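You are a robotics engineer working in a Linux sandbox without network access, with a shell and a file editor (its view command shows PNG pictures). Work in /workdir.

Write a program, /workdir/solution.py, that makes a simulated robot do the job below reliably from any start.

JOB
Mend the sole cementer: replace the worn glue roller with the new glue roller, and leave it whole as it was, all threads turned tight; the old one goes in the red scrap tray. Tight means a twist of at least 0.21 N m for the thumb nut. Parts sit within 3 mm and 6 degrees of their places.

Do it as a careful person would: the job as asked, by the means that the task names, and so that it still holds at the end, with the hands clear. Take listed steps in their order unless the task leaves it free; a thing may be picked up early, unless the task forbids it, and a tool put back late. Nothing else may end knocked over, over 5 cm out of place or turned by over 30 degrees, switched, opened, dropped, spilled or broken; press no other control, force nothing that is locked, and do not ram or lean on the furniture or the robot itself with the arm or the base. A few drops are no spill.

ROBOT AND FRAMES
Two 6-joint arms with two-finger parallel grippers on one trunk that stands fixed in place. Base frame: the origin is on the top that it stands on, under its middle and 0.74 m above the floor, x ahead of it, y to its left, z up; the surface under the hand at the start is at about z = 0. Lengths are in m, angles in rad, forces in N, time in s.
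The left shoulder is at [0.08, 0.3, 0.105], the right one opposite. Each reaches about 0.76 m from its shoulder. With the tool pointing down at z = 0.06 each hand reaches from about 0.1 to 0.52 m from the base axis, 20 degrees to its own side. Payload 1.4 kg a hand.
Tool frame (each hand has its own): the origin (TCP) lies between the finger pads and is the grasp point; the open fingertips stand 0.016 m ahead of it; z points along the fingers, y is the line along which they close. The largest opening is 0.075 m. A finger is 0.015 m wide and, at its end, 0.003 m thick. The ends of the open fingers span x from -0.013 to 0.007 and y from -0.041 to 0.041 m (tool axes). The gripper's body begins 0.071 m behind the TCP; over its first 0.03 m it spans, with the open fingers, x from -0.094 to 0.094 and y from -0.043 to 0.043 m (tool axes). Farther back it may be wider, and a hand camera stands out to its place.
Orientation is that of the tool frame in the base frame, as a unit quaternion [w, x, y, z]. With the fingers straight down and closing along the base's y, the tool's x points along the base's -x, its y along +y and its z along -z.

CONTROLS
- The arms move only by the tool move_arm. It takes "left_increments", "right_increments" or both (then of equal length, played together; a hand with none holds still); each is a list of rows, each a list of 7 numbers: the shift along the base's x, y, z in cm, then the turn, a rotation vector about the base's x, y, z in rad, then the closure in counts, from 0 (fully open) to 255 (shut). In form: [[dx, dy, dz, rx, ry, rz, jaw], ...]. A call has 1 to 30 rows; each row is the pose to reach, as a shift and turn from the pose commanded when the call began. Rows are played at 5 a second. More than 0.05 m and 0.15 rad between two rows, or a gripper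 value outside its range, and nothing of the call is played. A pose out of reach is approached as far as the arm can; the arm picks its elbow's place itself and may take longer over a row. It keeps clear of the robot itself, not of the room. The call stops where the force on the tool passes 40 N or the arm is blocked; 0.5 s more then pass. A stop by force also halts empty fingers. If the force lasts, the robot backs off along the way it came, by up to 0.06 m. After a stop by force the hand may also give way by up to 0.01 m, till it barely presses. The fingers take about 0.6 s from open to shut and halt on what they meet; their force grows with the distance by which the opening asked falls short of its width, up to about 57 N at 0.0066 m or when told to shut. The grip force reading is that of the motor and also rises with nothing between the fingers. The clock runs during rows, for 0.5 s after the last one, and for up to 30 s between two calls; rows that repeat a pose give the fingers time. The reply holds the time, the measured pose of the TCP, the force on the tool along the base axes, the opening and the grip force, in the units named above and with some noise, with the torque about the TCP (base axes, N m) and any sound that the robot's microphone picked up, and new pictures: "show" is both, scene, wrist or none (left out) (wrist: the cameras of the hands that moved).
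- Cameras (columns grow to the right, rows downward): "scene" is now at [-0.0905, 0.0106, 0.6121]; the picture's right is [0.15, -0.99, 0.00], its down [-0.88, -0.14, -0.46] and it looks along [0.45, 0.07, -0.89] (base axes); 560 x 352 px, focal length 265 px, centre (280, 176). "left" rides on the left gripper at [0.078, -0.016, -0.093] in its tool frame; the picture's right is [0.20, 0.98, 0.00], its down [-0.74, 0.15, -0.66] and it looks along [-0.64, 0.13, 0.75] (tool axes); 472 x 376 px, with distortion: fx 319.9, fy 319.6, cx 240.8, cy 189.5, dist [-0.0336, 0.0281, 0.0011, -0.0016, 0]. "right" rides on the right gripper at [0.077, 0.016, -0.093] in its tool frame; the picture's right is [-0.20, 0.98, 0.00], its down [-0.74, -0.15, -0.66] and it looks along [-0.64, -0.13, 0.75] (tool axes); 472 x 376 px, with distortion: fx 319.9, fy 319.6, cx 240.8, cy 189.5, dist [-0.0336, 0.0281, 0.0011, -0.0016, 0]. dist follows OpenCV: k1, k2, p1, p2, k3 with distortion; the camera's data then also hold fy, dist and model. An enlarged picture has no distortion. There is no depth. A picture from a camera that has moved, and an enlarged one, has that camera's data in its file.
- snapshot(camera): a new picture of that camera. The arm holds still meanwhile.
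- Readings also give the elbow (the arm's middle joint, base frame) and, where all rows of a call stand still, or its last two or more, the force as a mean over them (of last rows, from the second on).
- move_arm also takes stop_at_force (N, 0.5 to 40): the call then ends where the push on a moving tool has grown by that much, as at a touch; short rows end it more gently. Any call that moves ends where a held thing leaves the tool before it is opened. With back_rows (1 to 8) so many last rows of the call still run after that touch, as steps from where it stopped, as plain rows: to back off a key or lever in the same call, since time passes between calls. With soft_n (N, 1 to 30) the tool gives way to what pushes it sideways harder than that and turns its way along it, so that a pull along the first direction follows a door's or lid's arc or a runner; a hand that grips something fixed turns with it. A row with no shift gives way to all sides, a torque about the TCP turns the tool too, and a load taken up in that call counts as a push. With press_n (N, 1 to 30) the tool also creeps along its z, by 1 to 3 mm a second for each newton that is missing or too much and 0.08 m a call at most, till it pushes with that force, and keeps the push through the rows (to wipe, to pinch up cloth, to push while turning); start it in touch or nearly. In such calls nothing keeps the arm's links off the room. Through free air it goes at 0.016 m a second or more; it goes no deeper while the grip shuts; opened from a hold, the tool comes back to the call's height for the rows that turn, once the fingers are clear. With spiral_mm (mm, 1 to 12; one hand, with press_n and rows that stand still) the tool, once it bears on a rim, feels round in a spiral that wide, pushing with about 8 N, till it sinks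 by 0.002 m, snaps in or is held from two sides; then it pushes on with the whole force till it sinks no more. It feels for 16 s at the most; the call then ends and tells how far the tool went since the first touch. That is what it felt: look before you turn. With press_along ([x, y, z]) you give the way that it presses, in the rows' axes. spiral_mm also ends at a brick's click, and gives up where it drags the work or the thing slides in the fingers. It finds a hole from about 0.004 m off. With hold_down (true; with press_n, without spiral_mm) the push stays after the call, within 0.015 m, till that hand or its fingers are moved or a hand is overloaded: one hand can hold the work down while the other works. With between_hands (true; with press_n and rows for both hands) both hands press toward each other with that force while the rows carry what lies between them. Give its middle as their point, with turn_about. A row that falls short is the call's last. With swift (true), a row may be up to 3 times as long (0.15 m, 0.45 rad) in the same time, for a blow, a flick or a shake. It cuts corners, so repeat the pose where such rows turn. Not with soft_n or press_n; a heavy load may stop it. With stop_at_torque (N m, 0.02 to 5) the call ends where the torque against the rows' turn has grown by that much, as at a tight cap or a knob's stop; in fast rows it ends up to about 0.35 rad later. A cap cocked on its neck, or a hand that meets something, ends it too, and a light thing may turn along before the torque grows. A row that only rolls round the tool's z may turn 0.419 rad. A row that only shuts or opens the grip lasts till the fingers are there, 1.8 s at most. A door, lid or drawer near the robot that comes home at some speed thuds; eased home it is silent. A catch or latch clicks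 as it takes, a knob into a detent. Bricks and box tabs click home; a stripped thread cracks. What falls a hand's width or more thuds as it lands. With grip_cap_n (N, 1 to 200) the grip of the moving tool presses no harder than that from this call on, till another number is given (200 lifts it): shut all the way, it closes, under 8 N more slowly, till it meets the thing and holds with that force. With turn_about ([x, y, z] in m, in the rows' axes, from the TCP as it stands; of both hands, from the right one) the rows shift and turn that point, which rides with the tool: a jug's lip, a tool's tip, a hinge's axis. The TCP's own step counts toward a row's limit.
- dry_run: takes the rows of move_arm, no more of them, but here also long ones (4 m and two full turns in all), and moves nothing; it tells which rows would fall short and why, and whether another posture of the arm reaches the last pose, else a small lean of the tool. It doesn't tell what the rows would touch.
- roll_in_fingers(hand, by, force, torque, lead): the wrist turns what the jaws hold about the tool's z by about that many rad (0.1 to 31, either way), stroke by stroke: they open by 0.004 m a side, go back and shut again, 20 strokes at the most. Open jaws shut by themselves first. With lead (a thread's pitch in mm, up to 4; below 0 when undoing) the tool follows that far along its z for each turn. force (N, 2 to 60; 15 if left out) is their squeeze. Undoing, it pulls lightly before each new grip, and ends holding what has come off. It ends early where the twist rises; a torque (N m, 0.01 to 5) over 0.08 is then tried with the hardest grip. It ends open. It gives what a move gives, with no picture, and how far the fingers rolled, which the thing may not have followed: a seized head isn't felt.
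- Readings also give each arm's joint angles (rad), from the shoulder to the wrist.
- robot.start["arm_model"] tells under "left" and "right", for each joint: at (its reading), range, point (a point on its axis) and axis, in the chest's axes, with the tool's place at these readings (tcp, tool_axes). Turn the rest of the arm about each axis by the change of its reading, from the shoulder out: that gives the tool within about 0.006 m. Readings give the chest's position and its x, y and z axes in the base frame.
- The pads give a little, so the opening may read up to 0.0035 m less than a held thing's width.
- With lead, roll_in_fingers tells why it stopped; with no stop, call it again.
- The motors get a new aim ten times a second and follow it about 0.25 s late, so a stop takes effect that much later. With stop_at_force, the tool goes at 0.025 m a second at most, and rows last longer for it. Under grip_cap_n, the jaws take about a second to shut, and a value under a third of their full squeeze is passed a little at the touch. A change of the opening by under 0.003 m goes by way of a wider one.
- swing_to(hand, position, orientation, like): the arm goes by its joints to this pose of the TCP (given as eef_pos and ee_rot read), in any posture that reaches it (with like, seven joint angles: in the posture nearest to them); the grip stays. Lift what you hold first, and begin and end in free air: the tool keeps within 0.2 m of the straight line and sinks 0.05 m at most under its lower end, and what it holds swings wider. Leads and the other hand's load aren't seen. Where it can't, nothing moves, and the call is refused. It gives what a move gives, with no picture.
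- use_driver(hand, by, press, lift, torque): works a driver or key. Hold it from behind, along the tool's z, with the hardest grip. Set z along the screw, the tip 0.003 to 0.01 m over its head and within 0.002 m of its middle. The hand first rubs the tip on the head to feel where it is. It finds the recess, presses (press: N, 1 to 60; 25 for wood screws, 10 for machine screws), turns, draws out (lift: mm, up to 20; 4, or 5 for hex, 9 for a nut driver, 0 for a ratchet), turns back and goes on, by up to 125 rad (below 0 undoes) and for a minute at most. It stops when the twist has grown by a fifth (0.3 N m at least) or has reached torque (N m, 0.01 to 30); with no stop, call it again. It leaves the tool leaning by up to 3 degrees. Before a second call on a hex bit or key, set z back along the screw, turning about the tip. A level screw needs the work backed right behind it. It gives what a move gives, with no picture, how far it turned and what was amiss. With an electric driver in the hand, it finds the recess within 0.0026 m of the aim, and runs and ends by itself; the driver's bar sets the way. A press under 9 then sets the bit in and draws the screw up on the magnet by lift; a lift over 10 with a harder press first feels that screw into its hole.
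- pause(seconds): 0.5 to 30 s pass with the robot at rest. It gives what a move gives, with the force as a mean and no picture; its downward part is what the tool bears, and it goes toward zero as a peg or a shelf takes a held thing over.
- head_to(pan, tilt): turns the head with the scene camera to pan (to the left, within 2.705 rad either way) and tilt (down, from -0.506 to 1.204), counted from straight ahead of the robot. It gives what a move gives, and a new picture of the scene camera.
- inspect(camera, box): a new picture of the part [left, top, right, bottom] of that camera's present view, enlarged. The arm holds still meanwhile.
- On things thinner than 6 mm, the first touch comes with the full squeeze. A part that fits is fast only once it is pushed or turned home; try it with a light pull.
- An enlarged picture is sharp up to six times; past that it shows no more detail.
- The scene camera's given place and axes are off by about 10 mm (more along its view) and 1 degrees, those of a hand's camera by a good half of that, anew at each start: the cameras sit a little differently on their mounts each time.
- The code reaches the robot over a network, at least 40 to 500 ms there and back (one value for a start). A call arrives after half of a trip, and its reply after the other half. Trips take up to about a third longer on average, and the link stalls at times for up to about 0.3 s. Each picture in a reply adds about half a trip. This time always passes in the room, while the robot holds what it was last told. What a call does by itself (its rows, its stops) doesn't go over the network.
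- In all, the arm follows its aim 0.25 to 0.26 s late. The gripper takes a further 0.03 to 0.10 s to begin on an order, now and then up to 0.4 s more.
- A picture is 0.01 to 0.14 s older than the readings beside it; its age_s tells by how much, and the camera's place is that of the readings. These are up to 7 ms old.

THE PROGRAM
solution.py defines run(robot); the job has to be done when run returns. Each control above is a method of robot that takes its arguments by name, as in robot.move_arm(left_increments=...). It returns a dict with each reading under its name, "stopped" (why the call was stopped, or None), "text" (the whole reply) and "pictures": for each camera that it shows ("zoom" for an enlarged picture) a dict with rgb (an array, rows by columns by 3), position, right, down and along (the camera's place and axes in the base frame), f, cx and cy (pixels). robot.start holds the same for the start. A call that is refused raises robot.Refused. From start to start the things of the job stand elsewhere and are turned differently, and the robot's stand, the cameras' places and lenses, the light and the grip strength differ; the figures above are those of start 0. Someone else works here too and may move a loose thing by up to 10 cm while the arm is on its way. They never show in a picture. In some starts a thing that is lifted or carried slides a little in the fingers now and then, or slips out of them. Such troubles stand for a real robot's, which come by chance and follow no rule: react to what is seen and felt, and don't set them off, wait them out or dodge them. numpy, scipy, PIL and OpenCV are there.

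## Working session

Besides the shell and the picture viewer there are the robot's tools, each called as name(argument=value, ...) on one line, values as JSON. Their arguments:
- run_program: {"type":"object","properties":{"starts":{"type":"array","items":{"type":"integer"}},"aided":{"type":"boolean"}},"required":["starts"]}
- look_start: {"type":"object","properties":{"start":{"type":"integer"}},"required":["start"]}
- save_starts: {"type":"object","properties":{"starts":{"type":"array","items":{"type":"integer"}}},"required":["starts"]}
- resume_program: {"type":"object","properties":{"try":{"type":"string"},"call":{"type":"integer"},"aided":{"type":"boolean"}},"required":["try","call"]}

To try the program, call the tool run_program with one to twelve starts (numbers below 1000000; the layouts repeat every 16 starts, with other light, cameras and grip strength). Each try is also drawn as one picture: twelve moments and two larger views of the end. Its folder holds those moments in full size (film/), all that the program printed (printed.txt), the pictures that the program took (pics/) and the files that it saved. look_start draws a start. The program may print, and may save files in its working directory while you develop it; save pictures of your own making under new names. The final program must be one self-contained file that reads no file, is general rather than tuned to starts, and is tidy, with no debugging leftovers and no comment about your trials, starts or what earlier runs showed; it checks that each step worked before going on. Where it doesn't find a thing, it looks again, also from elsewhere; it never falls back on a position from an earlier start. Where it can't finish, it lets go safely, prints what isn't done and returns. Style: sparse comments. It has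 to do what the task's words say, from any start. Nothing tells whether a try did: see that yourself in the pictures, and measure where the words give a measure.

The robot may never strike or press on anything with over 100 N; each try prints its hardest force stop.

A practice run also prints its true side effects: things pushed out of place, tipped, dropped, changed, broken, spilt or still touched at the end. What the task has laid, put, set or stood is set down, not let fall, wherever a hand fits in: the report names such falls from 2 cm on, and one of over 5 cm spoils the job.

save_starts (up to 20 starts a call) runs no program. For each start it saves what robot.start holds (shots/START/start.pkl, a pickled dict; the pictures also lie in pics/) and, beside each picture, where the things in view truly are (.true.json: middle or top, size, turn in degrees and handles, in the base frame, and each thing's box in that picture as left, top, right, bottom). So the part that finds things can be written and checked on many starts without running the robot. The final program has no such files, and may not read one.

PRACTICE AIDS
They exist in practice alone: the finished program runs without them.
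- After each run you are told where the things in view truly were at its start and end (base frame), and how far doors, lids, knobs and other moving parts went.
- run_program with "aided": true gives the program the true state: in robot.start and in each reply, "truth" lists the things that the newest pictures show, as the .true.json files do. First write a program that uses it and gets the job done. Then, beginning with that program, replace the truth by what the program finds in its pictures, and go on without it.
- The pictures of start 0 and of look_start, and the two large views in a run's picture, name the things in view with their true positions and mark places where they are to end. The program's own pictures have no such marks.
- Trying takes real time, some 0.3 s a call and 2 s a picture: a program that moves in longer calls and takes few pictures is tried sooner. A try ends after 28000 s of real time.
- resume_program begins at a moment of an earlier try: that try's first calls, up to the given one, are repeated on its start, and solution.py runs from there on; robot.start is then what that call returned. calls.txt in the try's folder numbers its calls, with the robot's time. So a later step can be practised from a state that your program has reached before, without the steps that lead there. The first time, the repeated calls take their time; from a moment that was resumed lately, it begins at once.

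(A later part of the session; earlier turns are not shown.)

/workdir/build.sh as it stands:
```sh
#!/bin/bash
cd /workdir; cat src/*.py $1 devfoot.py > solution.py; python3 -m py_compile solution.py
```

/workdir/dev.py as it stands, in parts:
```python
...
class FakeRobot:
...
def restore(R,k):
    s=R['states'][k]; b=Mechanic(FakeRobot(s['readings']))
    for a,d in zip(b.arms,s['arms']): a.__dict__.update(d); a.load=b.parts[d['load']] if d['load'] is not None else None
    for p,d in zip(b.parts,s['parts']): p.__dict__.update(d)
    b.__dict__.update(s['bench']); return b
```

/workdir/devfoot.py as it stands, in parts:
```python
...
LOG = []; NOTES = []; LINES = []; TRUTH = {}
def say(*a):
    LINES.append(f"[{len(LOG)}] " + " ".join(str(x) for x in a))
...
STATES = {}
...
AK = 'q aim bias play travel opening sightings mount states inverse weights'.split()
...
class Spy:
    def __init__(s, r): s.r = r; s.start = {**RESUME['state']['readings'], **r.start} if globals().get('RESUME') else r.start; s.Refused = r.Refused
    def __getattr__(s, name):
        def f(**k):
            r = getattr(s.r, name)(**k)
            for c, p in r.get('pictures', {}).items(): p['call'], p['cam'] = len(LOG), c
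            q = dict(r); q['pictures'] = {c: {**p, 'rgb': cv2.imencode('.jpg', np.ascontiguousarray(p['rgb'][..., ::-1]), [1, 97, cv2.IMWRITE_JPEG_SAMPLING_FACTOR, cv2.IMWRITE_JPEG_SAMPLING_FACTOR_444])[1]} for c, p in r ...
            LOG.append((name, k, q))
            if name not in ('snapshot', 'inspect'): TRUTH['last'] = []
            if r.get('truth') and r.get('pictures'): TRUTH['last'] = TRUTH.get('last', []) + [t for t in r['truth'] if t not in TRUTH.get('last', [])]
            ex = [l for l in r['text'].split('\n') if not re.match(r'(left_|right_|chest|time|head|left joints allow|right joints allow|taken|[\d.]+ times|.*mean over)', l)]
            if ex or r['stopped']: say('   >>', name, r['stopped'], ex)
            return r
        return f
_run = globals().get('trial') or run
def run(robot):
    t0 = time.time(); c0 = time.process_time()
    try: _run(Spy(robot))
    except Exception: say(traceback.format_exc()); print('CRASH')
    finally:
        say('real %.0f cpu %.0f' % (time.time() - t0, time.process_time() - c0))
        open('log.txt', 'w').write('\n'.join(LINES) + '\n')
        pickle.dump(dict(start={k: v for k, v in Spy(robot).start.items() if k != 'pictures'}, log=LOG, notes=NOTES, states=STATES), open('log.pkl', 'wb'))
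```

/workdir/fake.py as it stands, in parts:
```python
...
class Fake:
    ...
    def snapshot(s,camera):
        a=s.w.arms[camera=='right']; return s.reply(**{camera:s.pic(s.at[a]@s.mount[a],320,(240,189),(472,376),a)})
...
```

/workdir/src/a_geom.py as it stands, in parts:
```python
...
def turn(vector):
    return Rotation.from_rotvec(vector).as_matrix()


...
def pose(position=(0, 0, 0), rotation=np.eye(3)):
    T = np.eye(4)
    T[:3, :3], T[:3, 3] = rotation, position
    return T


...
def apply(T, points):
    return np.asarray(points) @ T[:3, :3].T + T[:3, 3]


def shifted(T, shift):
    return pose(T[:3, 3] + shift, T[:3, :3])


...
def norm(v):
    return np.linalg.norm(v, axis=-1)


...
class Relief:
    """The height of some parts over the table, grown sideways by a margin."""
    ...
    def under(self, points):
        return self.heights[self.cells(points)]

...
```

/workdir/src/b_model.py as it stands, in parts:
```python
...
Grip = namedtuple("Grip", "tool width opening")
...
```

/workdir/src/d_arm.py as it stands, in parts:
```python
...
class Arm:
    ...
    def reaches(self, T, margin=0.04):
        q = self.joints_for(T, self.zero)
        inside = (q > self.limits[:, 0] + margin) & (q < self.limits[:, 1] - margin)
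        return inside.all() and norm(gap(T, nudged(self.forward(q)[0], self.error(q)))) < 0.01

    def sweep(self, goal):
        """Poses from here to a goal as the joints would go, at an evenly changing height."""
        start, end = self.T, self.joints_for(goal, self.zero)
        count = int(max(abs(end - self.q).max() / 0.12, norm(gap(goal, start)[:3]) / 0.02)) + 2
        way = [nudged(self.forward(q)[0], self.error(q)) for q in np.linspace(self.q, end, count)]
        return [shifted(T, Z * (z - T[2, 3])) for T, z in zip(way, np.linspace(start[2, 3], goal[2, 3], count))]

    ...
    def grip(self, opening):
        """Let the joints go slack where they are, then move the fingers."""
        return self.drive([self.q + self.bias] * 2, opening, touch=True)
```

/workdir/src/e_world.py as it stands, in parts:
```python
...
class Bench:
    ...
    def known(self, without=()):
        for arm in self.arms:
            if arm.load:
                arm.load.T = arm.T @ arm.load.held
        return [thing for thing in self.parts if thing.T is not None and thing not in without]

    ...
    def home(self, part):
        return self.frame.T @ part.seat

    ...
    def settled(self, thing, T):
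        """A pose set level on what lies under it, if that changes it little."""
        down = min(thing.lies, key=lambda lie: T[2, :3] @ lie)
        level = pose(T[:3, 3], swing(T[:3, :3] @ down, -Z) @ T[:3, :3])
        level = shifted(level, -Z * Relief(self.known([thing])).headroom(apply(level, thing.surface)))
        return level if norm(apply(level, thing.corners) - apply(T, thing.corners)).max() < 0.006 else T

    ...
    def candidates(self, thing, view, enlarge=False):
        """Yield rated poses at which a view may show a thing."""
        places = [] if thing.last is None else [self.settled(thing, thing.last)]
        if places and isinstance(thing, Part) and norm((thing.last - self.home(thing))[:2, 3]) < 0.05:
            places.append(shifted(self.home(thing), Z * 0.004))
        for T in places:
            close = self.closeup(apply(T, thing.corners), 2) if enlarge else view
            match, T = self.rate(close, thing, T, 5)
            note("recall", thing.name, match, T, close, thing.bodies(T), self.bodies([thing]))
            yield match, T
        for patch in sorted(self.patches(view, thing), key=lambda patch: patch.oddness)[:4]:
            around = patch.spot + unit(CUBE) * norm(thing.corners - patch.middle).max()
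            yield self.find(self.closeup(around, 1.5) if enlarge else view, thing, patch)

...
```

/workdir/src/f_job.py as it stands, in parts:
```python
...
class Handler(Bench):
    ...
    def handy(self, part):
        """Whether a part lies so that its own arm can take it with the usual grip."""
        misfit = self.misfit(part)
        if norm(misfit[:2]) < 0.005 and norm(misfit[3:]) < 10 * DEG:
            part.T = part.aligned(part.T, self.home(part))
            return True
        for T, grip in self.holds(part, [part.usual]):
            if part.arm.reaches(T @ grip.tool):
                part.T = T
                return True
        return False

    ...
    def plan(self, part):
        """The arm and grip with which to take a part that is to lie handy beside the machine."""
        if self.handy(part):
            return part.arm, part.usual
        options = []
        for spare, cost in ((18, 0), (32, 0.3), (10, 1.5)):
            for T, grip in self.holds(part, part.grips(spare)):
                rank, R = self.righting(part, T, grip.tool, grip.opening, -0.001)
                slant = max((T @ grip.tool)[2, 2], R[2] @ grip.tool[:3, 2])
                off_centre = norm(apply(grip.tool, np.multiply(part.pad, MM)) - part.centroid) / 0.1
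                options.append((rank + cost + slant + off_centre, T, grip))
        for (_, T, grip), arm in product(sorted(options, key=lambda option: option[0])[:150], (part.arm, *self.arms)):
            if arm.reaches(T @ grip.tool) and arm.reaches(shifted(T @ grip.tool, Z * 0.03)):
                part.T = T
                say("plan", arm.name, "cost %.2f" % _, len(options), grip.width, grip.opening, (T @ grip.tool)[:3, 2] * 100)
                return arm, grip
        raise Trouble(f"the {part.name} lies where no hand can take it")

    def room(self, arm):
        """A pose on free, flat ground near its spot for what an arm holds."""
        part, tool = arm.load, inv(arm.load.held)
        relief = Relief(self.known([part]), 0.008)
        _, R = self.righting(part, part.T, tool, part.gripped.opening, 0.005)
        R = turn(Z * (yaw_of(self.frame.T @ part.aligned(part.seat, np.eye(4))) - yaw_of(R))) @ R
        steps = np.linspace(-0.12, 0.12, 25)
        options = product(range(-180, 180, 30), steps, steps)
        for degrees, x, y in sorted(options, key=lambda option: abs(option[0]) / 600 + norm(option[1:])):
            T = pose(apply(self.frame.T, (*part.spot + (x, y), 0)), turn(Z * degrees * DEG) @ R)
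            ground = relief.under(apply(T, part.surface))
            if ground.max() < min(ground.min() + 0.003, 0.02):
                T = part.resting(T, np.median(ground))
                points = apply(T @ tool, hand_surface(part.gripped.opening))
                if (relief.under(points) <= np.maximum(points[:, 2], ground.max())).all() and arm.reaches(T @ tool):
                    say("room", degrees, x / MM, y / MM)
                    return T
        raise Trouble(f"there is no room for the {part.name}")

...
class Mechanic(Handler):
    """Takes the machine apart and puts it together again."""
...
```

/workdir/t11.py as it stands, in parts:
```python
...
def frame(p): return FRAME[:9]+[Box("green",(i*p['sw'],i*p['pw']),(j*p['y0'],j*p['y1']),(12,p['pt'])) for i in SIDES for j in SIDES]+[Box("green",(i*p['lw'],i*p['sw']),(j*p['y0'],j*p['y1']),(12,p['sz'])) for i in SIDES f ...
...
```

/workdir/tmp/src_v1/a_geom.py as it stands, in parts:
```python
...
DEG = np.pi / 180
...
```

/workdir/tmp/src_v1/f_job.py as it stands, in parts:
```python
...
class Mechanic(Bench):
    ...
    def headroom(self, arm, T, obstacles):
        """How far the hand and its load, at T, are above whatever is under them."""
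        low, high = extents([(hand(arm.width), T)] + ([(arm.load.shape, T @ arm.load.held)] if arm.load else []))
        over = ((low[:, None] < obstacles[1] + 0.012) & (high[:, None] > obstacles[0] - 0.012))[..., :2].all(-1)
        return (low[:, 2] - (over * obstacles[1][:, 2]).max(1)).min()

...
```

```bash
cd /workdir && python3 - <<'EOF'
p='devfoot.py'; s=open(p).read()
a=s.index("AK = "); b=s.index("    def __getattr__(s, name):")
s=s[:a]+'''AK = 'q aim bias play travel opening sightings mount states inverse weights load_width'.split()
PK = 'T last held seated slack tight wrench seat'.split()
def staged(b, rounds):
    first = 0
    if globals().get('RESUME'):
        s = RESUME['state']; first = s['k']
        for a, d in zip(b.arms, s['arms']): a.__dict__.update(d); a.load = b.parts[d['load']] if d['load'] is not None else None
        for p, d in zip(b.parts, s['parts']): p.__dict__.update(d); p.gripped = d['gripped'] and Grip(*d['gripped'])
        b.__dict__.update(s['bench'])
    for k in list(rounds)[first:]:
        STATES[k] = copy.deepcopy(dict(k=k, call=len(LOG), readings={x: y for x, y in b.link.readings.items() if x != 'pictures'},
            bench={x: y for x, y in b.__dict__.items() if isinstance(y, np.ndarray)},
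            arms=[{**{x: getattr(a, x) for x in AK if hasattr(a, x)}, 'load': b.parts.index(a.load) if a.load else None} for a in b.arms],
            parts=[{**{x: getattr(p, x) for x in PK if hasattr(p, x)}, 'gripped': getattr(p, 'gripped', None) and tuple(p.gripped)} for p in b.parts]))
        if k > globals().get('LAST', 99): raise KeyboardInterrupt
        say(f"===== round {k} t={b.link.readings['time']}")
        yield k
if globals().get('RESUME'): Mechanic.locate_things = lambda s: None
class Spy:
    def __init__(s, r):
        s.r = r; s.start = r.start; s.Refused = r.Refused
        if globals().get('RESUME'): s.start = {**RESUME['state']['readings'], **r.start, **s.snapshot(camera='scene')}
'''+s[b:]
s=s.replace("    try: _run(Spy(robot))\n","    spy = Spy(robot)\n    try: _run(spy)\n    except KeyboardInterrupt: pass\n").replace("Spy(robot).start.items() if k != 'pictures'}","spy.start.items()}")
open(p,'w').write(s)
p='dev.py'; s=open(p).read()
s=s.replace("b=Mechanic(FakeRobot(s['readings']))","b=Mechanic(FakeRobot({**s['readings'],'pictures':R['start']['pictures']}))")
s=s.replace("    for p,d in zip(b.parts,s['parts']): p.__dict__.update(d)\n","    for p,d in zip(b.parts,s['parts']): p.__dict__.update(d); p.gripped=d['gripped'] and Grip(*d['gripped'])\n")
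open(p,'w').write(s)
EOF
(timeout 570 python3 -u fake.py 3 "(7,(330,-40),(0,0,1),0)" "(3,(180,-110),(0,-1,0),40)" > tmp/f1.txt 2>&1 &) ; timeout 570 python3 -u fake.py 5 "(4,(250,60),(0.92,0.4,0),10)" "(5,(200,-150),(0,0,-1),70)" "(2,(180,-130),(0,0,-1),120)" > tmp/f2.txt 2>&1; sleep 5; for f in 1 2; do grep  "SIM\|-----\|TROUBLE\|plan\|room\|find\|recall\|Error\|Not fin\|The glue\|calls" tmp/f$f.txt | cut -c1-140 | sed 's/  */ /g' | head -120; done
```

```text
 find sole cementer odd=0.7 0.87 [175.3 70.2 -0.5 0.1 -0. 0.1]
 find cradle odd=0.1 0.86 [ 269.1 -206.2 0.1 0.1 0.1 0. ]
 find leaflet odd=1.2 0.87 [521.3 28.5 133. -2.6 -53.1 -6.3]
----- get_bearings left
----- get_bearings right
 find scrap tray odd=0.5 0.78 [283.9 374.9 3.2 0.6 0.9 1.5]
----- park thumb nut
room 0 0.0 0.0
 SIM released thumb nut moved [ 0. 0. -0. 0.2 -0.1 -0. ] at [345.3 -74.4 7.5] down [-0. -0. -1.]
----- park thumb nut
room 0 10.000000000000009 0.0
 SIM DROP thumb nut [330. -40. 7.5]
TROUBLE the thumb nut slipped out of the fingers
 recall thumb nut 0.00 [209.9 117.6 153.1 2.4 1. 101.6]
 recall thumb nut 0.00 [204.9 151.6 143.5 -0.7 -0.3 40.3]
 find thumb nut odd=1.2 0.81 [317.2 -39. 23.2 -28.8 -24.7 70.4]
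----- park bridge plate
 SIM grip bridge plate off 0.3
room 0 0.0 0.0
 SIM released bridge plate moved [ 0. 0. -0.3 0.1 -0.4 0. ] at [275.6 67.1 26. ] down [-0. -0. -1.]
----- park pressure roller
 SIM grip pressure roller off -0.2
 SIM load hits pressure roller -0.016311532611117313
room 0 0.0 0.0
 SIM released pressure roller moved [ 0. 0. -0.1 -0.2 0.1 0. ] at [ 175.4 -164.3 17. ] down [-0. -0. -1.]
----- park gap block
 SIM grip gap block off 0.7
room 0 0.0 0.0
 SIM released gap block moved [ 0. 0. -0.1 0.1 0.3 0. ] at [348.1 108.9 30. ] down [-0. -0. -1.]
----- park gap block
 SIM grip gap block off -0.1
 SIM load hits gap block -0.02913587196345553
 SIM load hits gap block -0.019461367305653343
room 0 0.0 0.0
 SIM DROP gap block [ 180. -110. 61.]
TROUBLE the gap block slipped out of the fingers
 recall gap block 0.00 [ 212. -20. 171.4 -0.3 4.3 -175.1]
 recall gap block 0.00 [ 174.2 -9.6 96. -1.1 -6.7 -177.5]
 find gap block odd=0.7 0.68 [ 179.7 -110. 61.8 86. 31.4 31.3]
 recall gap block 0.00 [ 211.8 -20. 171.6 -0.5 4.4 -175.1]
 recall gap block 0.00 [ 174.6 -9.6 96.4 -0.5 -6.7 -177.2]
 recall gap block 0.00 [ 212. -20. 171.3 -0.5 3.8 -175.4]
 recall gap block 0.00 [ 171.2 -9.7 95. -2.5 -6.6 -177.3]
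 find gap block odd=0.8 0.67 [ 179.7 -110.1 61.6 86.1 31.4 31.2]
 recall gap block 0.01 [211.5 -18.4 171.3 -1.3 -0.9 179.5]
 recall gap block 0.00 [167.1 -10.7 98. 1.2 0.2 175.9]
 find gap block odd=1.0 0.72 [ 180.5 -109.5 60.2 86. 31.6 31.3]
----- scrap worn glue roller
 SIM grip worn glue roller off 0.2
 SIM load hits worn glue roller -0.06192081050135242
 SIM load hits worn glue roller -0.05763518446024228
 SIM load hits worn glue roller -0.05172195198901858
 SIM load hits worn glue roller -0.026932958976636945
 SIM load hits worn glue roller -0.009386380407416711
 SIM load hits worn glue roller -0.016257334159653247
 SIM load hits worn glue roller -0.02373001202265465
 SIM load hits worn glue roller -0.031164989984650768
 SIM load hits worn glue roller -0.028290409991806403
 SIM load hits worn glue roller -0.033848794234815904
 SIM load hits worn glue roller -0.010109394490049606
 SIM load hits worn glue roller -0.016778024607748798
 SIM load hits worn glue roller -0.01348450609766863
 SIM load hits worn glue roller -0.01852650753882369
 SIM released worn glue roller moved [ 0. 0. -0.2 -0.2 0.5 0. ] at [287.8 376.1 26. ] down [-0. -0. -1.]
----- park gap block
plan right cost -0.24 489 3 21 [-46.4 55.1 -69.4]
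 SIM grip gap block off -0.0
room 0 0.0 0.0
 SIM released gap block moved [ 0. 0. -0.2 -0.3 0. 0. ] at [ 347.9 -163.5 30. ] down [-0. -0. -1.]
 find sole cementer odd=0.7 0.88 [175.3 70.2 -0.6 0.1 0. 0.1]
 find cradle odd=0.1 0.87 [ 268.7 -206. 0.6 0.3 0.3 0.2]
 find leaflet odd=1.1 0.85 [508. 167.4 130.5 1.6 -52.2 3.6]
----- get_bearings left
----- get_bearings right
 find scrap tray odd=1.0 0.58 [245.3 396.1 1.4 1.1 -0.1 -6. ]
 find scrap tray odd=1.3 0.57 [244.6 395.1 1.2 -0.1 0.4 -6.1]
 find scrap tray odd=0.1 0.84 [244.3 395.2 -0. 0.1 -0.6 -5.9]
----- park thumb nut
room 0 0.0 0.0
 SIM released thumb nut moved [ 0. 0. -0. 0.3 -0. -0. ] at [345.3 -74.6 7.5] down [-0. -0. -1.]
----- park thumb nut
room 0 10.000000000000009 0.0
 SIM released thumb nut moved [ 0. 0. -0.1 -0.6 0. -0. ] at [354.5 19.2 7.5] down [-0. -0. -1.]
----- park bridge plate
 SIM grip bridge plate off 0.4
room 0 0.0 0.0
 SIM released bridge plate moved [ 0. 0. -0.3 0. -0.4 -0. ] at [275.5 66.9 26. ] down [-0. -0. -1.]
----- park pressure roller
 SIM grip pressure roller off -0.2
 SIM load hits pressure roller -0.016342395389883496
room 0 0.0 0.0
 SIM DROP pressure roller [ 200. -150. 63.9]
TROUBLE the pressure roller slipped out of the fingers
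 recall pressure roller 0.54 [194.2 50.8 159.8 2.7 -2.2 1.7]
 recall pressure roller 0.05 [171. 69.1 99.9 -0.4 -0. -0.7]
 find pressure roller odd=1.0 0.82 [ 199.8 -150.1 64.6 0.8 -0.6 70. ]
----- park gap block
 SIM grip gap block off 0.7
room 0 0.0 0.0
 SIM DROP gap block [250. 60. 46.]
TROUBLE the gap block slipped out of the fingers
 recall gap block 0.00 [210. 136.2 181.6 1.5 -2.6 -3.3]
 recall gap block 0.00 [161.6 151.2 94.7 -1.3 1.1 3. ]
 find gap block odd=0.7 0.82 [252. 60.3 42.9 -43.1 78.8 8.4]
----- park gap block
 SIM grip gap block off -0.3
 SIM load hits gap block -0.02557860039747613
room 0 0.0 0.0
 SIM released gap block moved [ 0. 0. -0.2 -0.3 0.5 -0. ] at [ 348.3 -163.2 30. ] down [-0. -0. -1.]
----- scrap worn glue roller
 SIM grip worn glue roller off 0.7
 SIM load hits worn glue roller -0.062048001942719755
 SIM load hits worn glue roller -0.05781832037743492
 SIM load hits worn glue roller -0.05185031555647436
 SIM load hits worn glue roller -0.02711936114678365
 SIM load hits worn glue roller -0.00961720460168336
 SIM load hits worn glue roller -0.01650065166012439
 SIM load hits worn glue roller -0.023989840027716577
 SIM load hits worn glue roller -0.03144374730433547
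 SIM load hits worn glue roller -0.028519572698540163
 SIM load hits worn glue roller -0.033945358805435005
 SIM load hits worn glue roller -0.010289060181542437
 SIM load hits worn glue roller -0.016969061717633002
 SIM load hits worn glue roller -0.013665207934770732
 SIM load hits worn glue roller -0.016764720515497683
 SIM released worn glue roller moved [ 0. 0. -0.5 -0.5 1. 0. ] at [249. 397.3 26. ] down [-0. -0. -1.]
----- park new glue roller
plan right cost -1.00 1342 44 62 [ -0. 0.1 -100. ]
 SIM grip new glue roller off -0.0
 SIM load hits new glue roller -0.06775576037855678
 SIM DROP new glue roller [ 180. -130. 102.8]
TROUBLE the fingers miss the new glue roller
 recall new glue roller 0.01 [ 271.1 -197.6 29.9 0.3 0. -5.1]
 find new glue roller odd=0.7 0.88 [ 180. -130.1 103.1 -1.1 0.5 120. ]
----- park new glue roller
plan right cost -1.00 3536 44 62 [ 0. 0. -100.]
 SIM grip new glue roller off -0.1
room 0 40.00000000000001 -99.99999999999999
 SIM released new glue roller moved [ 0. 0. -0.1 -0.1 0. 0. ] at [ 185.1 -264.2 22. ] down [-0. -0. -1.]
----- park gap block
plan left cost 0.79 46 23 55 [-33.6 -60.1 -72.5]
 SIM grip gap block off -0.5
TROUBLE there is no room for the gap block
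TROUBLE there is no room for the gap block
TROUBLE there is no room for the gap block
TROUBLE there is no room for the gap block
TROUBLE there is no room for the gap block
 SIM released gap block moved [ 0. 0. 2.7 1.2 -0.6 -0. ] at [248.4 57.5 38.7] down [0.9 0.4 0. ]
Not finished: there is no room for the gap block. Not in place or not tight: new glue roller, gap block, gap block, pressure roller, bridge 
calls 429 time 263.38210439682007
```

```bash
cd /workdir && grep  "SIM\|-----\|TROUBLE\|plan\|room\|find\|recall\|Error\|Not fin\|The glue\|calls" tmp/f1.txt | grep -v "load hits" | cut -c1-140 | sed 's/  */ /g' | tail -n +50; grep -A12 "plan left cost 0.79" tmp/f2.txt | cut -c1-150
```

```text
 SIM grip gap block off -0.0
room 0 0.0 0.0
 SIM released gap block moved [ 0. 0. -0.2 -0.3 0. 0. ] at [ 347.9 -163.5 30. ] down [-0. -0. -1.]
----- park thumb nut
plan left cost -0.84 886 29.5 47.5 [ 18.5 12.6 -97.5]
 SIM hand hits -5.1 [324.1 -40.3 18.1]
 SIM hand hits -5.4 [324. -39.6 17.8]
 SIM hand hits -5.1 [324. -39.6 18. ]
 SIM hand hits -4.3 [324.1 -40.6 18.7]
 SIM grip thumb nut off 0.8
 SIM hand hits -1.2 [324.1 -40.6 18.7]
 SIM hand hits -1.2 [324.1 -40.6 18.7]
room 120 -49.999999999999986 -19.99999999999999
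 SIM released thumb nut moved [ 0. 0. -7.8 30.9 -26.2 -0. ] at [295.5 1.6 27.5] down [0. 0. 1.]
----- fit new glue roller
 SIM grip new glue roller off -0.1
plan left cost 0.79 46 23 55 [-33.6 -60.1 -72.5]
travel left top 168 end 131 tip 0 0 0
   measure gap block n=61 0.88 [-1.7 -0.3  2.  -0.4  0.2 -0.3]
travel left top 130 end 114 tip 0 0 0
   measure gap block n=72 0.90 [-0.   0.1  0.6 -0.1 -0.  -0.1]
   measure gap block n=101 0.91 [-0.   0.2  0.2  0.  -0.   0.1]
      SIM grip gap block off -0.5
seized gap block 0.022912189362932024 0.1
lift [-0.8 -1.   2.8 -0.7  0.3  0. ] [ 0.7 -1.   0.3] 0.022912189362932024
   measure gap block n=164 0.89 [-0.  -0.1  0.3 -0.1 -0.1  0. ]
   measure gap block n=164 0.89 [-0.  -0.1  0.3 -0.1 -0.1  0. ]
TROUBLE there is no room for the gap block
TROUBLE there is no room for the gap block
```

```bash
cd /workdir && python3 - <<'EOF'
p='src/f_job.py'; s=open(p).read()
s=s.replace('''        steps = np.linspace(-0.12, 0.12, 25)
        options = product(range(-180, 180, 30), steps, steps)
        for degrees, x, y in sorted(options, key=lambda option: abs(option[0]) / 600 + norm(option[1:])):
            T = pose(apply(self.frame.T, (*part.spot + (x, y), 0)), turn(Z * degrees * DEG) @ R)
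            ground = relief.under(apply(T, part.surface))
            if ground.max() < min(ground.min() + 0.003, 0.02):
''','''        steps = 0.1 * np.sinh(np.linspace(-2, 2, 41))
        options = product(range(-180, 180, 30), steps, steps)
        for degrees, x, y in sorted(options, key=lambda option: abs(option[0]) / 600 + norm(option[1:])):
            T = pose(apply(self.frame.T, (*part.spot + (x, y), 0)), turn(Z * degrees * DEG) @ R)
            ground = relief.under(apply(T, np.r_[part.corners, part.sample]))
            if arm.serves(T[:3, 3]) and 0.08 < T[0, 3] < 0.45 and ground.max() < min(ground.min() + 0.003, 0.02):
''')
s=s.replace("            if arm.reaches(T @ grip.tool) and arm.reaches(shifted(T @ grip.tool, Z * 0.03)):","            if arm.serves(T[:3, 3]) and arm.reaches(T @ grip.tool) and arm.reaches(shifted(T @ grip.tool, Z * 0.03)):")
s=s.replace("            if part.arm.reaches(T @ grip.tool):","            if part.arm.serves(T[:3, 3]) and part.arm.reaches(T @ grip.tool):")
open(p,'w').write(s)
p='src/d_arm.py'; s=open(p).read()
s=s.replace('''    def sweep(self''','''    def serves(self, point):
        """Whether a point is far enough from where the other arm rests."""
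        return point[1] * self.side > -0.18

    def sweep(self''')
open(p,'w').write(s)
p='src/e_world.py'; s=open(p).read()
s=s.replace('''        places = [] if thing.last is None else [self.settled(thing, thing.last)]
        if places and isinstance(thing, Part) and norm((thing.last - self.home(thing))[:2, 3]) < 0.05:
            places.append(shifted(self.home(thing), Z * 0.004))
''','''        places = []
        if thing.last is not None:
            if Relief(self.known([thing])).headroom(apply(thing.last, thing.surface)) < 0.01:
                places.append(self.settled(thing, thing.last))
            if isinstance(thing, Part) and norm((thing.last - self.home(thing))[:2, 3]) < 0.05:
                places.append(shifted(self.home(thing), Z * 0.004))
''')
open(p,'w').write(s)
EOF
pkill -f fake.py; ./build.sh
```

```text
(no output)
```

run_program(starts=[112,113,114,115,116,117,118,119], aided=true)

```text
start 112: the program ran to its end; ended at 1563 s after 1024 calls; force stops 0; side effects: none; picture: runs/017_start112/film.png
truly, at the start (base frame, m): new glue roller middle [0.269, -0.206, 0.03], turned -90.0 degrees; bridge plate middle [0.175, 0.07, 0.132], turned -90.0 degrees; gap block middle [0.175, -0.014, 0.094], turned -90.0 degrees; gap block middle [0.175, 0.154, 0.094], turned 90.0 degrees; thumb nut middle [0.151, 0.004, 0.134], turned -90.0 degrees; thumb nut middle [0.199, 0.136, 0.134], turned -90.0 degrees; worn glue roller middle [0.175, 0.074, 0.052], turned -90.0 degrees; red scrap tray top [0.262, 0.386, 0.004], turned -124.0 degrees; scrap tray middle [0.262, 0.386, 0.018], turned -124.0 degrees; leaflet middle [0.538, 0.087, 0.133], turned -90.0 degrees
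truly, at the end (base frame, m): new glue roller middle [0.175, 0.073, 0.052], turned -90.0 degrees; pressure roller middle [0.175, 0.071, 0.1], turned -90.0 degrees; bridge plate middle [0.176, 0.071, 0.132], turned -90.0 degrees; gap block middle [0.175, -0.013, 0.094], turned -90.0 degrees; gap block middle [0.175, 0.153, 0.094], turned 90.0 degrees; thumb nut middle [0.151, 0.004, 0.133], turned -66.0 degrees; thumb nut middle [0.199, 0.136, 0.133], turned -109.0 degrees; worn glue roller middle [0.253, 0.377, 0.026], turned 56.0 degrees; scrap tray middle [0.263, 0.387, 0.018], turned -124.0 degrees; leaflet middle [0.538, 0.087, 0.133], turned -90.0 degrees; heel block middle [-0.05, 0.29, 0.032], turned 179.0 degrees
The glue roller is replaced, both thumb nuts are tight and the worn roller lies in the scrap tray.

start 113: the program ran to its end; ended at 1404 s after 781 calls; force stops 0; side effects: none; picture: runs/017_start113/film.png
truly, at the start (base frame, m): new glue roller middle [0.269, -0.206, 0.03], turned -90.0 degrees; bridge plate middle [0.175, 0.07, 0.132], turned -90.0 degrees; gap block middle [0.175, -0.014, 0.094], turned -90.0 degrees; gap block middle [0.175, 0.154, 0.094], turned 90.0 degrees; thumb nut middle [0.151, 0.004, 0.134], turned -90.0 degrees; thumb nut middle [0.199, 0.136, 0.134], turned -90.0 degrees; worn glue roller middle [0.175, 0.074, 0.052], turned -90.0 degrees; leaflet middle [0.534, 0.156, 0.133], turned -88.0 degrees; scrap tray middle [0.226, 0.383, 0.018], turned -117.0 degrees
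truly, at the end (base frame, m): new glue roller middle [0.175, 0.073, 0.052], turned -90.0 degrees; pressure roller middle [0.175, 0.07, 0.098], turned -90.0 degrees; bridge plate middle [0.175, 0.071, 0.132], turned -90.0 degrees; gap block middle [0.176, -0.015, 0.094], turned -90.0 degrees; gap block middle [0.175, 0.155, 0.094], turned 90.0 degrees; thumb nut middle [0.151, 0.004, 0.133], turned -88.0 degrees; thumb nut middle [0.199, 0.136, 0.133], turned -82.0 degrees; worn glue roller middle [0.228, 0.372, 0.026], turned 64.0 degrees; red scrap tray top [0.227, 0.384, 0.004], turned -117.0 degrees; scrap tray middle [0.227, 0.384, 0.018], turned -117.0 degrees; leaflet middle [0.534, 0.156, 0.133], turned -88.0 degrees; heel block middle [-0.05, 0.29, 0.032], turned 179.0 degrees
The glue roller is replaced, both thumb nuts are tight and the worn roller lies in the scrap tray.

start 114: the program ran to its end; ended at 1636 s after 808 calls; force stops 0; side effects: none; picture: runs/017_start114/film.png
truly, at the start (base frame, m): new glue roller middle [0.269, -0.206, 0.03], turned -90.0 degrees; bridge plate middle [0.175, 0.07, 0.132], turned -90.0 degrees; gap block middle [0.175, -0.014, 0.094], turned -90.0 degrees; gap block middle [0.175, 0.154, 0.094], turned 90.0 degrees; thumb nut middle [0.151, 0.004, 0.134], turned -90.0 degrees; thumb nut middle [0.199, 0.136, 0.134], turned -90.0 degrees; worn glue roller middle [0.175, 0.074, 0.052], turned -90.0 degrees; leaflet middle [0.521, 0.185, 0.133], turned -95.0 degrees; scrap tray middle [0.272, 0.414, 0.018], turned -79.0 degrees
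truly, at the end (base frame, m): new glue roller middle [0.175, 0.073, 0.052], turned -90.0 degrees; pressure roller middle [0.175, 0.07, 0.098], turned -90.0 degrees; bridge plate middle [0.176, 0.071, 0.132], turned -90.0 degrees; gap block middle [0.174, -0.014, 0.094], turned -90.0 degrees; gap block middle [0.175, 0.154, 0.094], turned 90.0 degrees; thumb nut middle [0.151, 0.004, 0.133], turned -86.0 degrees; thumb nut middle [0.199, 0.136, 0.133], turned -114.0 degrees; worn glue roller middle [0.276, 0.409, 0.026], turned 102.0 degrees; red scrap tray top [0.272, 0.414, 0.004], turned -79.0 degrees; scrap tray middle [0.272, 0.414, 0.018], turned -79.0 degrees; leaflet middle [0.521, 0.185, 0.133], turned -95.0 degrees; heel block middle [-0.05, 0.29, 0.032], turned 179.0 degrees
The glue roller is replaced, both thumb nuts are tight and the worn roller lies in the scrap tray.

start 115: the program ran to its end; ended at 756 s after 459 calls; force stops 0; side effects: none; picture: runs/017_start115/film.png
truly, at the start (base frame, m): new glue roller middle [0.269, -0.206, 0.03], turned -90.0 degrees; bridge plate middle [0.175, 0.07, 0.132], turned -90.0 degrees; gap block middle [0.175, -0.014, 0.094], turned -90.0 degrees; gap block middle [0.175, 0.154, 0.094], turned 90.0 degrees; thumb nut middle [0.151, 0.004, 0.134], turned -90.0 degrees; thumb nut middle [0.199, 0.136, 0.134], turned -90.0 degrees; worn glue roller middle [0.175, 0.074, 0.052], turned -90.0 degrees; red scrap tray top [0.286, 0.376, 0.004], turned -89.0 degrees; scrap tray middle [0.286, 0.376, 0.018], turned -89.0 degrees; leaflet middle [0.52, 0.029, 0.133], turned -97.0 degrees
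truly, at the end (base frame, m): new glue roller middle [0.269, -0.206, 0.03], turned -90.0 degrees; pressure roller middle [0.174, -0.176, 0.017], turned -90.0 degrees; bridge plate middle [0.275, 0.069, 0.026], turned -90.0 degrees; gap block middle [0.348, -0.165, 0.03], turned -90.0 degrees; gap block middle [0.344, 0.109, 0.03], turned 89.0 degrees; thumb nut middle [0.348, -0.075, 0.008], turned -29.0 degrees; thumb nut middle [0.355, 0.022, 0.008], turned -96.0 degrees; worn glue roller middle [0.291, 0.369, 0.026], turned 92.0 degrees; red scrap tray top [0.286, 0.376, 0.004], turned -89.0 degrees; scrap tray middle [0.286, 0.376, 0.018], turned -89.0 degrees; heel block middle [-0.05, 0.29, 0.032], turned 179.0 degrees; leaflet middle [0.52, 0.029, 0.133], turned -97.0 degrees
Not finished: the pressure roller lies where no hand can take it. Not in place or not tight: new glue roller, gap block, gap block, pressure roller, bridge plate, thumb nut, thumb nut

start 116: the program ran to its end; ended at 1499 s after 764 calls; force stops 0; side effects: none; picture: runs/017_start116/film.png
truly, at the start (base frame, m): new glue roller middle [0.269, -0.206, 0.03], turned -90.0 degrees; bridge plate middle [0.175, 0.07, 0.132], turned -90.0 degrees; gap block middle [0.175, -0.014, 0.094], turned -90.0 degrees; gap block middle [0.175, 0.154, 0.094], turned 90.0 degrees; thumb nut middle [0.151, 0.004, 0.134], turned -90.0 degrees; thumb nut middle [0.199, 0.136, 0.134], turned -90.0 degrees; worn glue roller middle [0.175, 0.074, 0.052], turned -90.0 degrees; red scrap tray top [0.379, 0.39, 0.004], turned -106.0 degrees; scrap tray middle [0.379, 0.39, 0.018], turned -106.0 degrees; leaflet middle [0.511, -0.029, 0.133], turned -81.0 degrees
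truly, at the end (base frame, m): new glue roller middle [0.175, 0.073, 0.052], turned -90.0 degrees; pressure roller middle [0.174, 0.07, 0.098], turned -90.0 degrees; bridge plate middle [0.176, 0.069, 0.132], turned -90.0 degrees; gap block middle [0.174, -0.014, 0.094], turned -90.0 degrees; gap block middle [0.176, 0.155, 0.094], turned 90.0 degrees; thumb nut middle [0.151, 0.004, 0.133], turned -75.0 degrees; thumb nut middle [0.199, 0.136, 0.133], turned -79.0 degrees; worn glue roller middle [0.383, 0.392, 0.026], turned 74.0 degrees; red scrap tray top [0.379, 0.39, 0.004], turned -106.0 degrees; scrap tray middle [0.379, 0.39, 0.018], turned -106.0 degrees; heel block middle [-0.05, 0.29, 0.032], turned 179.0 degrees; leaflet middle [0.511, -0.029, 0.133], turned -81.0 degrees
The glue roller is replaced, both thumb nuts are tight and the worn roller lies in the scrap tray.

start 117: the program ran to its end; ended at 1549 s after 893 calls; force stops 0; side effects: none; picture: runs/017_start117/film.png
truly, at the start (base frame, m): new glue roller middle [0.269, -0.206, 0.03], turned -90.0 degrees; bridge plate middle [0.175, 0.07, 0.132], turned -90.0 degrees; gap block middle [0.175, -0.014, 0.094], turned -90.0 degrees; gap block middle [0.175, 0.154, 0.094], turned 90.0 degrees; thumb nut middle [0.151, 0.004, 0.134], turned -90.0 degrees; thumb nut middle [0.199, 0.136, 0.134], turned -90.0 degrees; worn glue roller middle [0.175, 0.074, 0.052], turned -90.0 degrees; leaflet middle [0.504, 0.167, 0.133], turned -86.0 degrees; scrap tray middle [0.245, 0.396, 0.018], turned -96.0 degrees
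truly, at the end (base frame, m): new glue roller middle [0.175, 0.074, 0.052], turned -90.0 degrees; pressure roller middle [0.175, 0.071, 0.098], turned -90.0 degrees; bridge plate middle [0.176, 0.071, 0.132], turned -90.0 degrees; gap block middle [0.175, -0.014, 0.094], turned -90.0 degrees; gap block middle [0.175, 0.155, 0.094], turned 90.0 degrees; thumb nut middle [0.151, 0.004, 0.133], turned -85.0 degrees; thumb nut middle [0.199, 0.136, 0.133], turned -64.0 degrees; worn glue roller middle [0.238, 0.39, 0.026], turned 85.0 degrees; red scrap tray top [0.245, 0.397, 0.004], turned -96.0 degrees; scrap tray middle [0.245, 0.397, 0.018], turned -96.0 degrees; leaflet middle [0.504, 0.167, 0.133], turned -86.0 degrees; heel block middle [-0.05, 0.29, 0.032], turned 179.0 degrees
The glue roller is replaced, both thumb nuts are tight and the worn roller lies in the scrap tray.

start 118: the program ran to its end; ended at 1553 s after 788 calls; force stops 0; side effects: none; picture: runs/017_start118/film.png
truly, at the start (base frame, m): new glue roller middle [0.269, -0.206, 0.03], turned -90.0 degrees; bridge plate middle [0.175, 0.07, 0.132], turned -90.0 degrees; gap block middle [0.175, -0.014, 0.094], turned -90.0 degrees; gap block middle [0.175, 0.154, 0.094], turned 90.0 degrees; thumb nut middle [0.151, 0.004, 0.134], turned -90.0 degrees; thumb nut middle [0.199, 0.136, 0.134], turned -90.0 degrees; worn glue roller middle [0.175, 0.074, 0.052], turned -90.0 degrees; red scrap tray top [0.281, 0.352, 0.004], turned -88.0 degrees; scrap tray middle [0.281, 0.352, 0.018], turned -88.0 degrees; leaflet middle [0.499, 0.072, 0.133], turned -86.0 degrees; heel block middle [-0.05, 0.29, 0.032], turned 179.0 degrees
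truly, at the end (base frame, m): new glue roller middle [0.175, 0.074, 0.052], turned -90.0 degrees; pressure roller middle [0.174, 0.07, 0.098], turned -90.0 degrees; bridge plate middle [0.176, 0.07, 0.132], turned -90.0 degrees; gap block middle [0.176, -0.014, 0.094], turned -90.0 degrees; gap block middle [0.176, 0.154, 0.094], turned 90.0 degrees; thumb nut middle [0.151, 0.004, 0.133], turned -87.0 degrees; thumb nut middle [0.199, 0.136, 0.133], turned -84.0 degrees; worn glue roller middle [0.287, 0.344, 0.026], turned 92.0 degrees; red scrap tray top [0.281, 0.352, 0.004], turned -88.0 degrees; scrap tray middle [0.281, 0.352, 0.018], turned -88.0 degrees; leaflet middle [0.499, 0.072, 0.133], turned -86.0 degrees; heel block middle [-0.05, 0.29, 0.032], turned 179.0 degrees
The glue roller is replaced, both thumb nuts are tight and the worn roller lies in the scrap tray.

start 119: the program ran to its end; ended at 1545 s after 805 calls; force stops 0; side effects: none; picture: runs/017_start119/film.png
truly, at the start (base frame, m): new glue roller middle [0.269, -0.206, 0.03], turned -90.0 degrees; bridge plate middle [0.175, 0.07, 0.132], turned -90.0 degrees; gap block middle [0.175, -0.014, 0.094], turned -90.0 degrees; gap block middle [0.175, 0.154, 0.094], turned 90.0 degrees; thumb nut middle [0.151, 0.004, 0.134], turned -90.0 degrees; thumb nut middle [0.199, 0.136, 0.134], turned -90.0 degrees; worn glue roller middle [0.175, 0.074, 0.052], turned -90.0 degrees; scrap tray middle [0.262, 0.409, 0.018], turned -92.0 degrees; leaflet middle [0.519, 0.105, 0.133], turned -93.0 degrees
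truly, at the end (base frame, m): new glue roller middle [0.175, 0.074, 0.052], turned -90.0 degrees; pressure roller middle [0.175, 0.071, 0.098], turned -90.0 degrees; bridge plate middle [0.175, 0.07, 0.132], turned -90.0 degrees; gap block middle [0.175, -0.014, 0.094], turned -90.0 degrees; gap block middle [0.175, 0.155, 0.094], turned 90.0 degrees; thumb nut middle [0.151, 0.004, 0.133], turned 17.0 degrees; thumb nut middle [0.199, 0.136, 0.133], turned -81.0 degrees; worn glue roller middle [0.258, 0.414, 0.026], turned 88.0 degrees; red scrap tray top [0.262, 0.409, 0.004], turned -92.0 degrees; scrap tray middle [0.262, 0.409, 0.018], turned -92.0 degrees; leaflet middle [0.519, 0.105, 0.133], turned -93.0 degrees; heel block middle [-0.05, 0.29, 0.032], turned 179.0 degrees
The glue roller is replaced, both thumb nuts are tight and the worn roller lies in the scrap tray.
```

```bash
cd /workdir; cp -r src tmp/src_v2; for k in 112 113 114 115 116 117 118 119; do echo "== $k $(tail -1 runs/017_start$k/log.txt)"; grep "TROUBLE\|find\|recall\|plan\|room [^0]\|>> \|strokes" runs/017_start$k/log.txt | grep -v "torque grew" | cut -c1-130 | sed 's/  */ /g' | grep -v "find leaflet"; done
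```

```text
== 112 [1024] real 1755 cpu 132
[2] #0 find sole cementer odd=1.7 0.80 [163.7 67.2 -12.8 -0.1 0.4 -0.3]
[5] #1 find cradle odd=0.2 0.78 [ 252.2 -217.6 -0.6 -1.3 -0.8 -1. ]
[29] #10 find scrap tray odd=0.2 0.68 [254.1 371.1 0. -0.5 -1. -34.9]
[126] strokes 19 59.99999999999999
[246] strokes 19 59.99999999999999
[895] strokes 19 59.99999999999999
[1016] strokes 18 59.99999999999999
== 113 [781] real 1532 cpu 119
[2] #0 find sole cementer odd=1.6 0.80 [168.7 91. 10.4 0.9 0.3 0.9]
[5] #1 find cradle odd=0.2 0.72 [ 269.5 -186.2 1.2 0.7 0.3 1.4]
[28] #10 find scrap tray odd=0.1 0.69 [208.8 397. 0.9 -1.8 -0.4 -26.9]
[98] strokes 13 88.0
[187] strokes 13 88.0
[669] strokes 12 88.0
[773] strokes 13 88.0
== 114 [808] real 1633 cpu 123
[2] #0 find sole cementer odd=1.8 0.82 [194.8 54.1 -15.3 -0.6 0.1 0.5]
[5] #1 find cradle odd=0.8 0.13 [201.1 196.9 140.9 -0.3 1.7 147.9]
[6] #2 find cradle odd=0.8 0.76 [ 284.2 -225.5 1.4 0.6 2. 1.1]
[30] #11 find scrap tray odd=0.1 0.62 [294.4 413.2 1. -0.6 -0.2 12.4]
[32] #12 find scrap tray odd=0.5 0.64 [297.1 414.4 -1.4 0.9 0.4 11.2]
[36] #14 find scrap tray odd=0.1 0.67 [279.9 409.8 -3.8 0.3 0.8 11.7]
[39] #16 find scrap tray odd=0.1 0.69 [280.5 410.4 -3.9 0.3 0.4 11.7]
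[108] strokes 13 88.0
[202] strokes 15 75.0
[698] strokes 15 75.0
[800] strokes 13 88.0
== 115 [459] real 834 cpu 78
[2] #0 find sole cementer odd=1.6 0.85 [174.8 79.1 15.2 0.6 -0.1 0.1]
[5] #1 find cradle odd=0.3 0.80 [ 276.1 -199.6 -0. -0.5 -0.7 -0. ]
[28] #12 find scrap tray odd=0.2 0.72 [285.9 390.5 -0.8 1. 1. 1.6]
[96] strokes 13 88.0
[184] strokes 13 88.0
[371] plan right cost -1.00 702 34 52 [ -0.2 3.4 -99.9]
[407] TROUBLE the pressure roller lies where no hand can take it
[420] TROUBLE the pressure roller lies where no hand can take it
[433] TROUBLE the pressure roller lies where no hand can take it
[446] TROUBLE the pressure roller lies where no hand can take it
[459] TROUBLE the pressure roller lies where no hand can take it
== 116 [764] real 1568 cpu 109
[2] #0 find sole cementer odd=1.6 0.85 [169.6 74.5 5.8 -0.1 -0.4 1.2]
[5] #1 find cradle odd=0.3 0.81 [ 271.3 -204.3 -0.2 -0.6 0.8 0.8]
[29] #10 find scrap tray odd=0.1 0.74 [376.7 399.7 -2. 2.1 2.3 -14.4]
[97] strokes 13 88.0
[184] strokes 13 88.0
[661] strokes 12 88.0
[756] strokes 12 88.0
== 117 [893] real 1628 cpu 121
[2] #0 find sole cementer odd=1.6 0.83 [169. 57.7 3. -0.7 0.8 0.2]
[5] #1 find cradle odd=0.3 0.80 [ 266.1 -223.3 -0.3 -0.5 1.7 0. ]
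[29] #10 find scrap tray odd=0.0 0.63 [251.8 388.8 0.3 0.4 -1.6 -6.8]
[31] #11 find scrap tray odd=0.4 0.65 [251.9 387.5 -0.8 -0.8 -1.4 -6.4]
[35] #13 find scrap tray odd=0.2 0.73 [247.1 383.6 -2.7 -0.3 0.8 -6. ]
[105] strokes 13 88.0
[222] strokes 19 59.99999999999999
[312] >> move_arm None ['left hand out of reach, approached as far as the arm can: row 3 (row 3: joint 4 at its end (1 is at th
[782] strokes 18 59.99999999999999
[885] strokes 13 88.0
== 118 [788] real 1612 cpu 109
[2] #0 find sole cementer odd=1.2 0.84 [165.3 66.4 4.8 0.2 -0.6 -0.3]
[5] #1 find cradle odd=0.2 0.80 [ 259.1 -214.9 0.1 -0.4 0.7 -0.5]
[29] #10 find scrap tray odd=0.2 0.71 [278.8 344.3 -3.7 -0.6 1.2 1.2]
[98] strokes 13 88.0
[189] strokes 13 88.0
[678] strokes 12 88.0
[780] strokes 13 88.0
== 119 [805] real 1600 cpu 120
[2] #0 find sole cementer odd=1.6 0.83 [181.1 73.9 -6.2 -0.1 -0.2 0.7]
[5] #1 find cradle odd=0.2 0.79 [ 275.8 -205.8 0.9 0.3 -0.4 1.1]
[29] #10 find scrap tray odd=0.2 0.64 [266.1 418.5 -1.5 0.5 1.5 -1.7]
[31] #11 find scrap tray odd=0.4 0.70 [264.3 419.5 -0.1 2.4 1.3 -0.6]
[101] strokes 13 88.0
[189] strokes 13 88.0
[659] strokes 12 88.0
[670] TROUBLE the thumb nut is not where it was
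[676] #272 recall thumb nut 0.00 [354.7 -72.7 7.4 -0. -0. 0.6]
[677] #273 find thumb nut odd=0.7 0.70 [ 340.4 -126.2 12.1 -30.4 -23.4 80.3]
[692] TROUBLE the thumb nut sits askew in the fingers
[796] strokes 13 88.0
```

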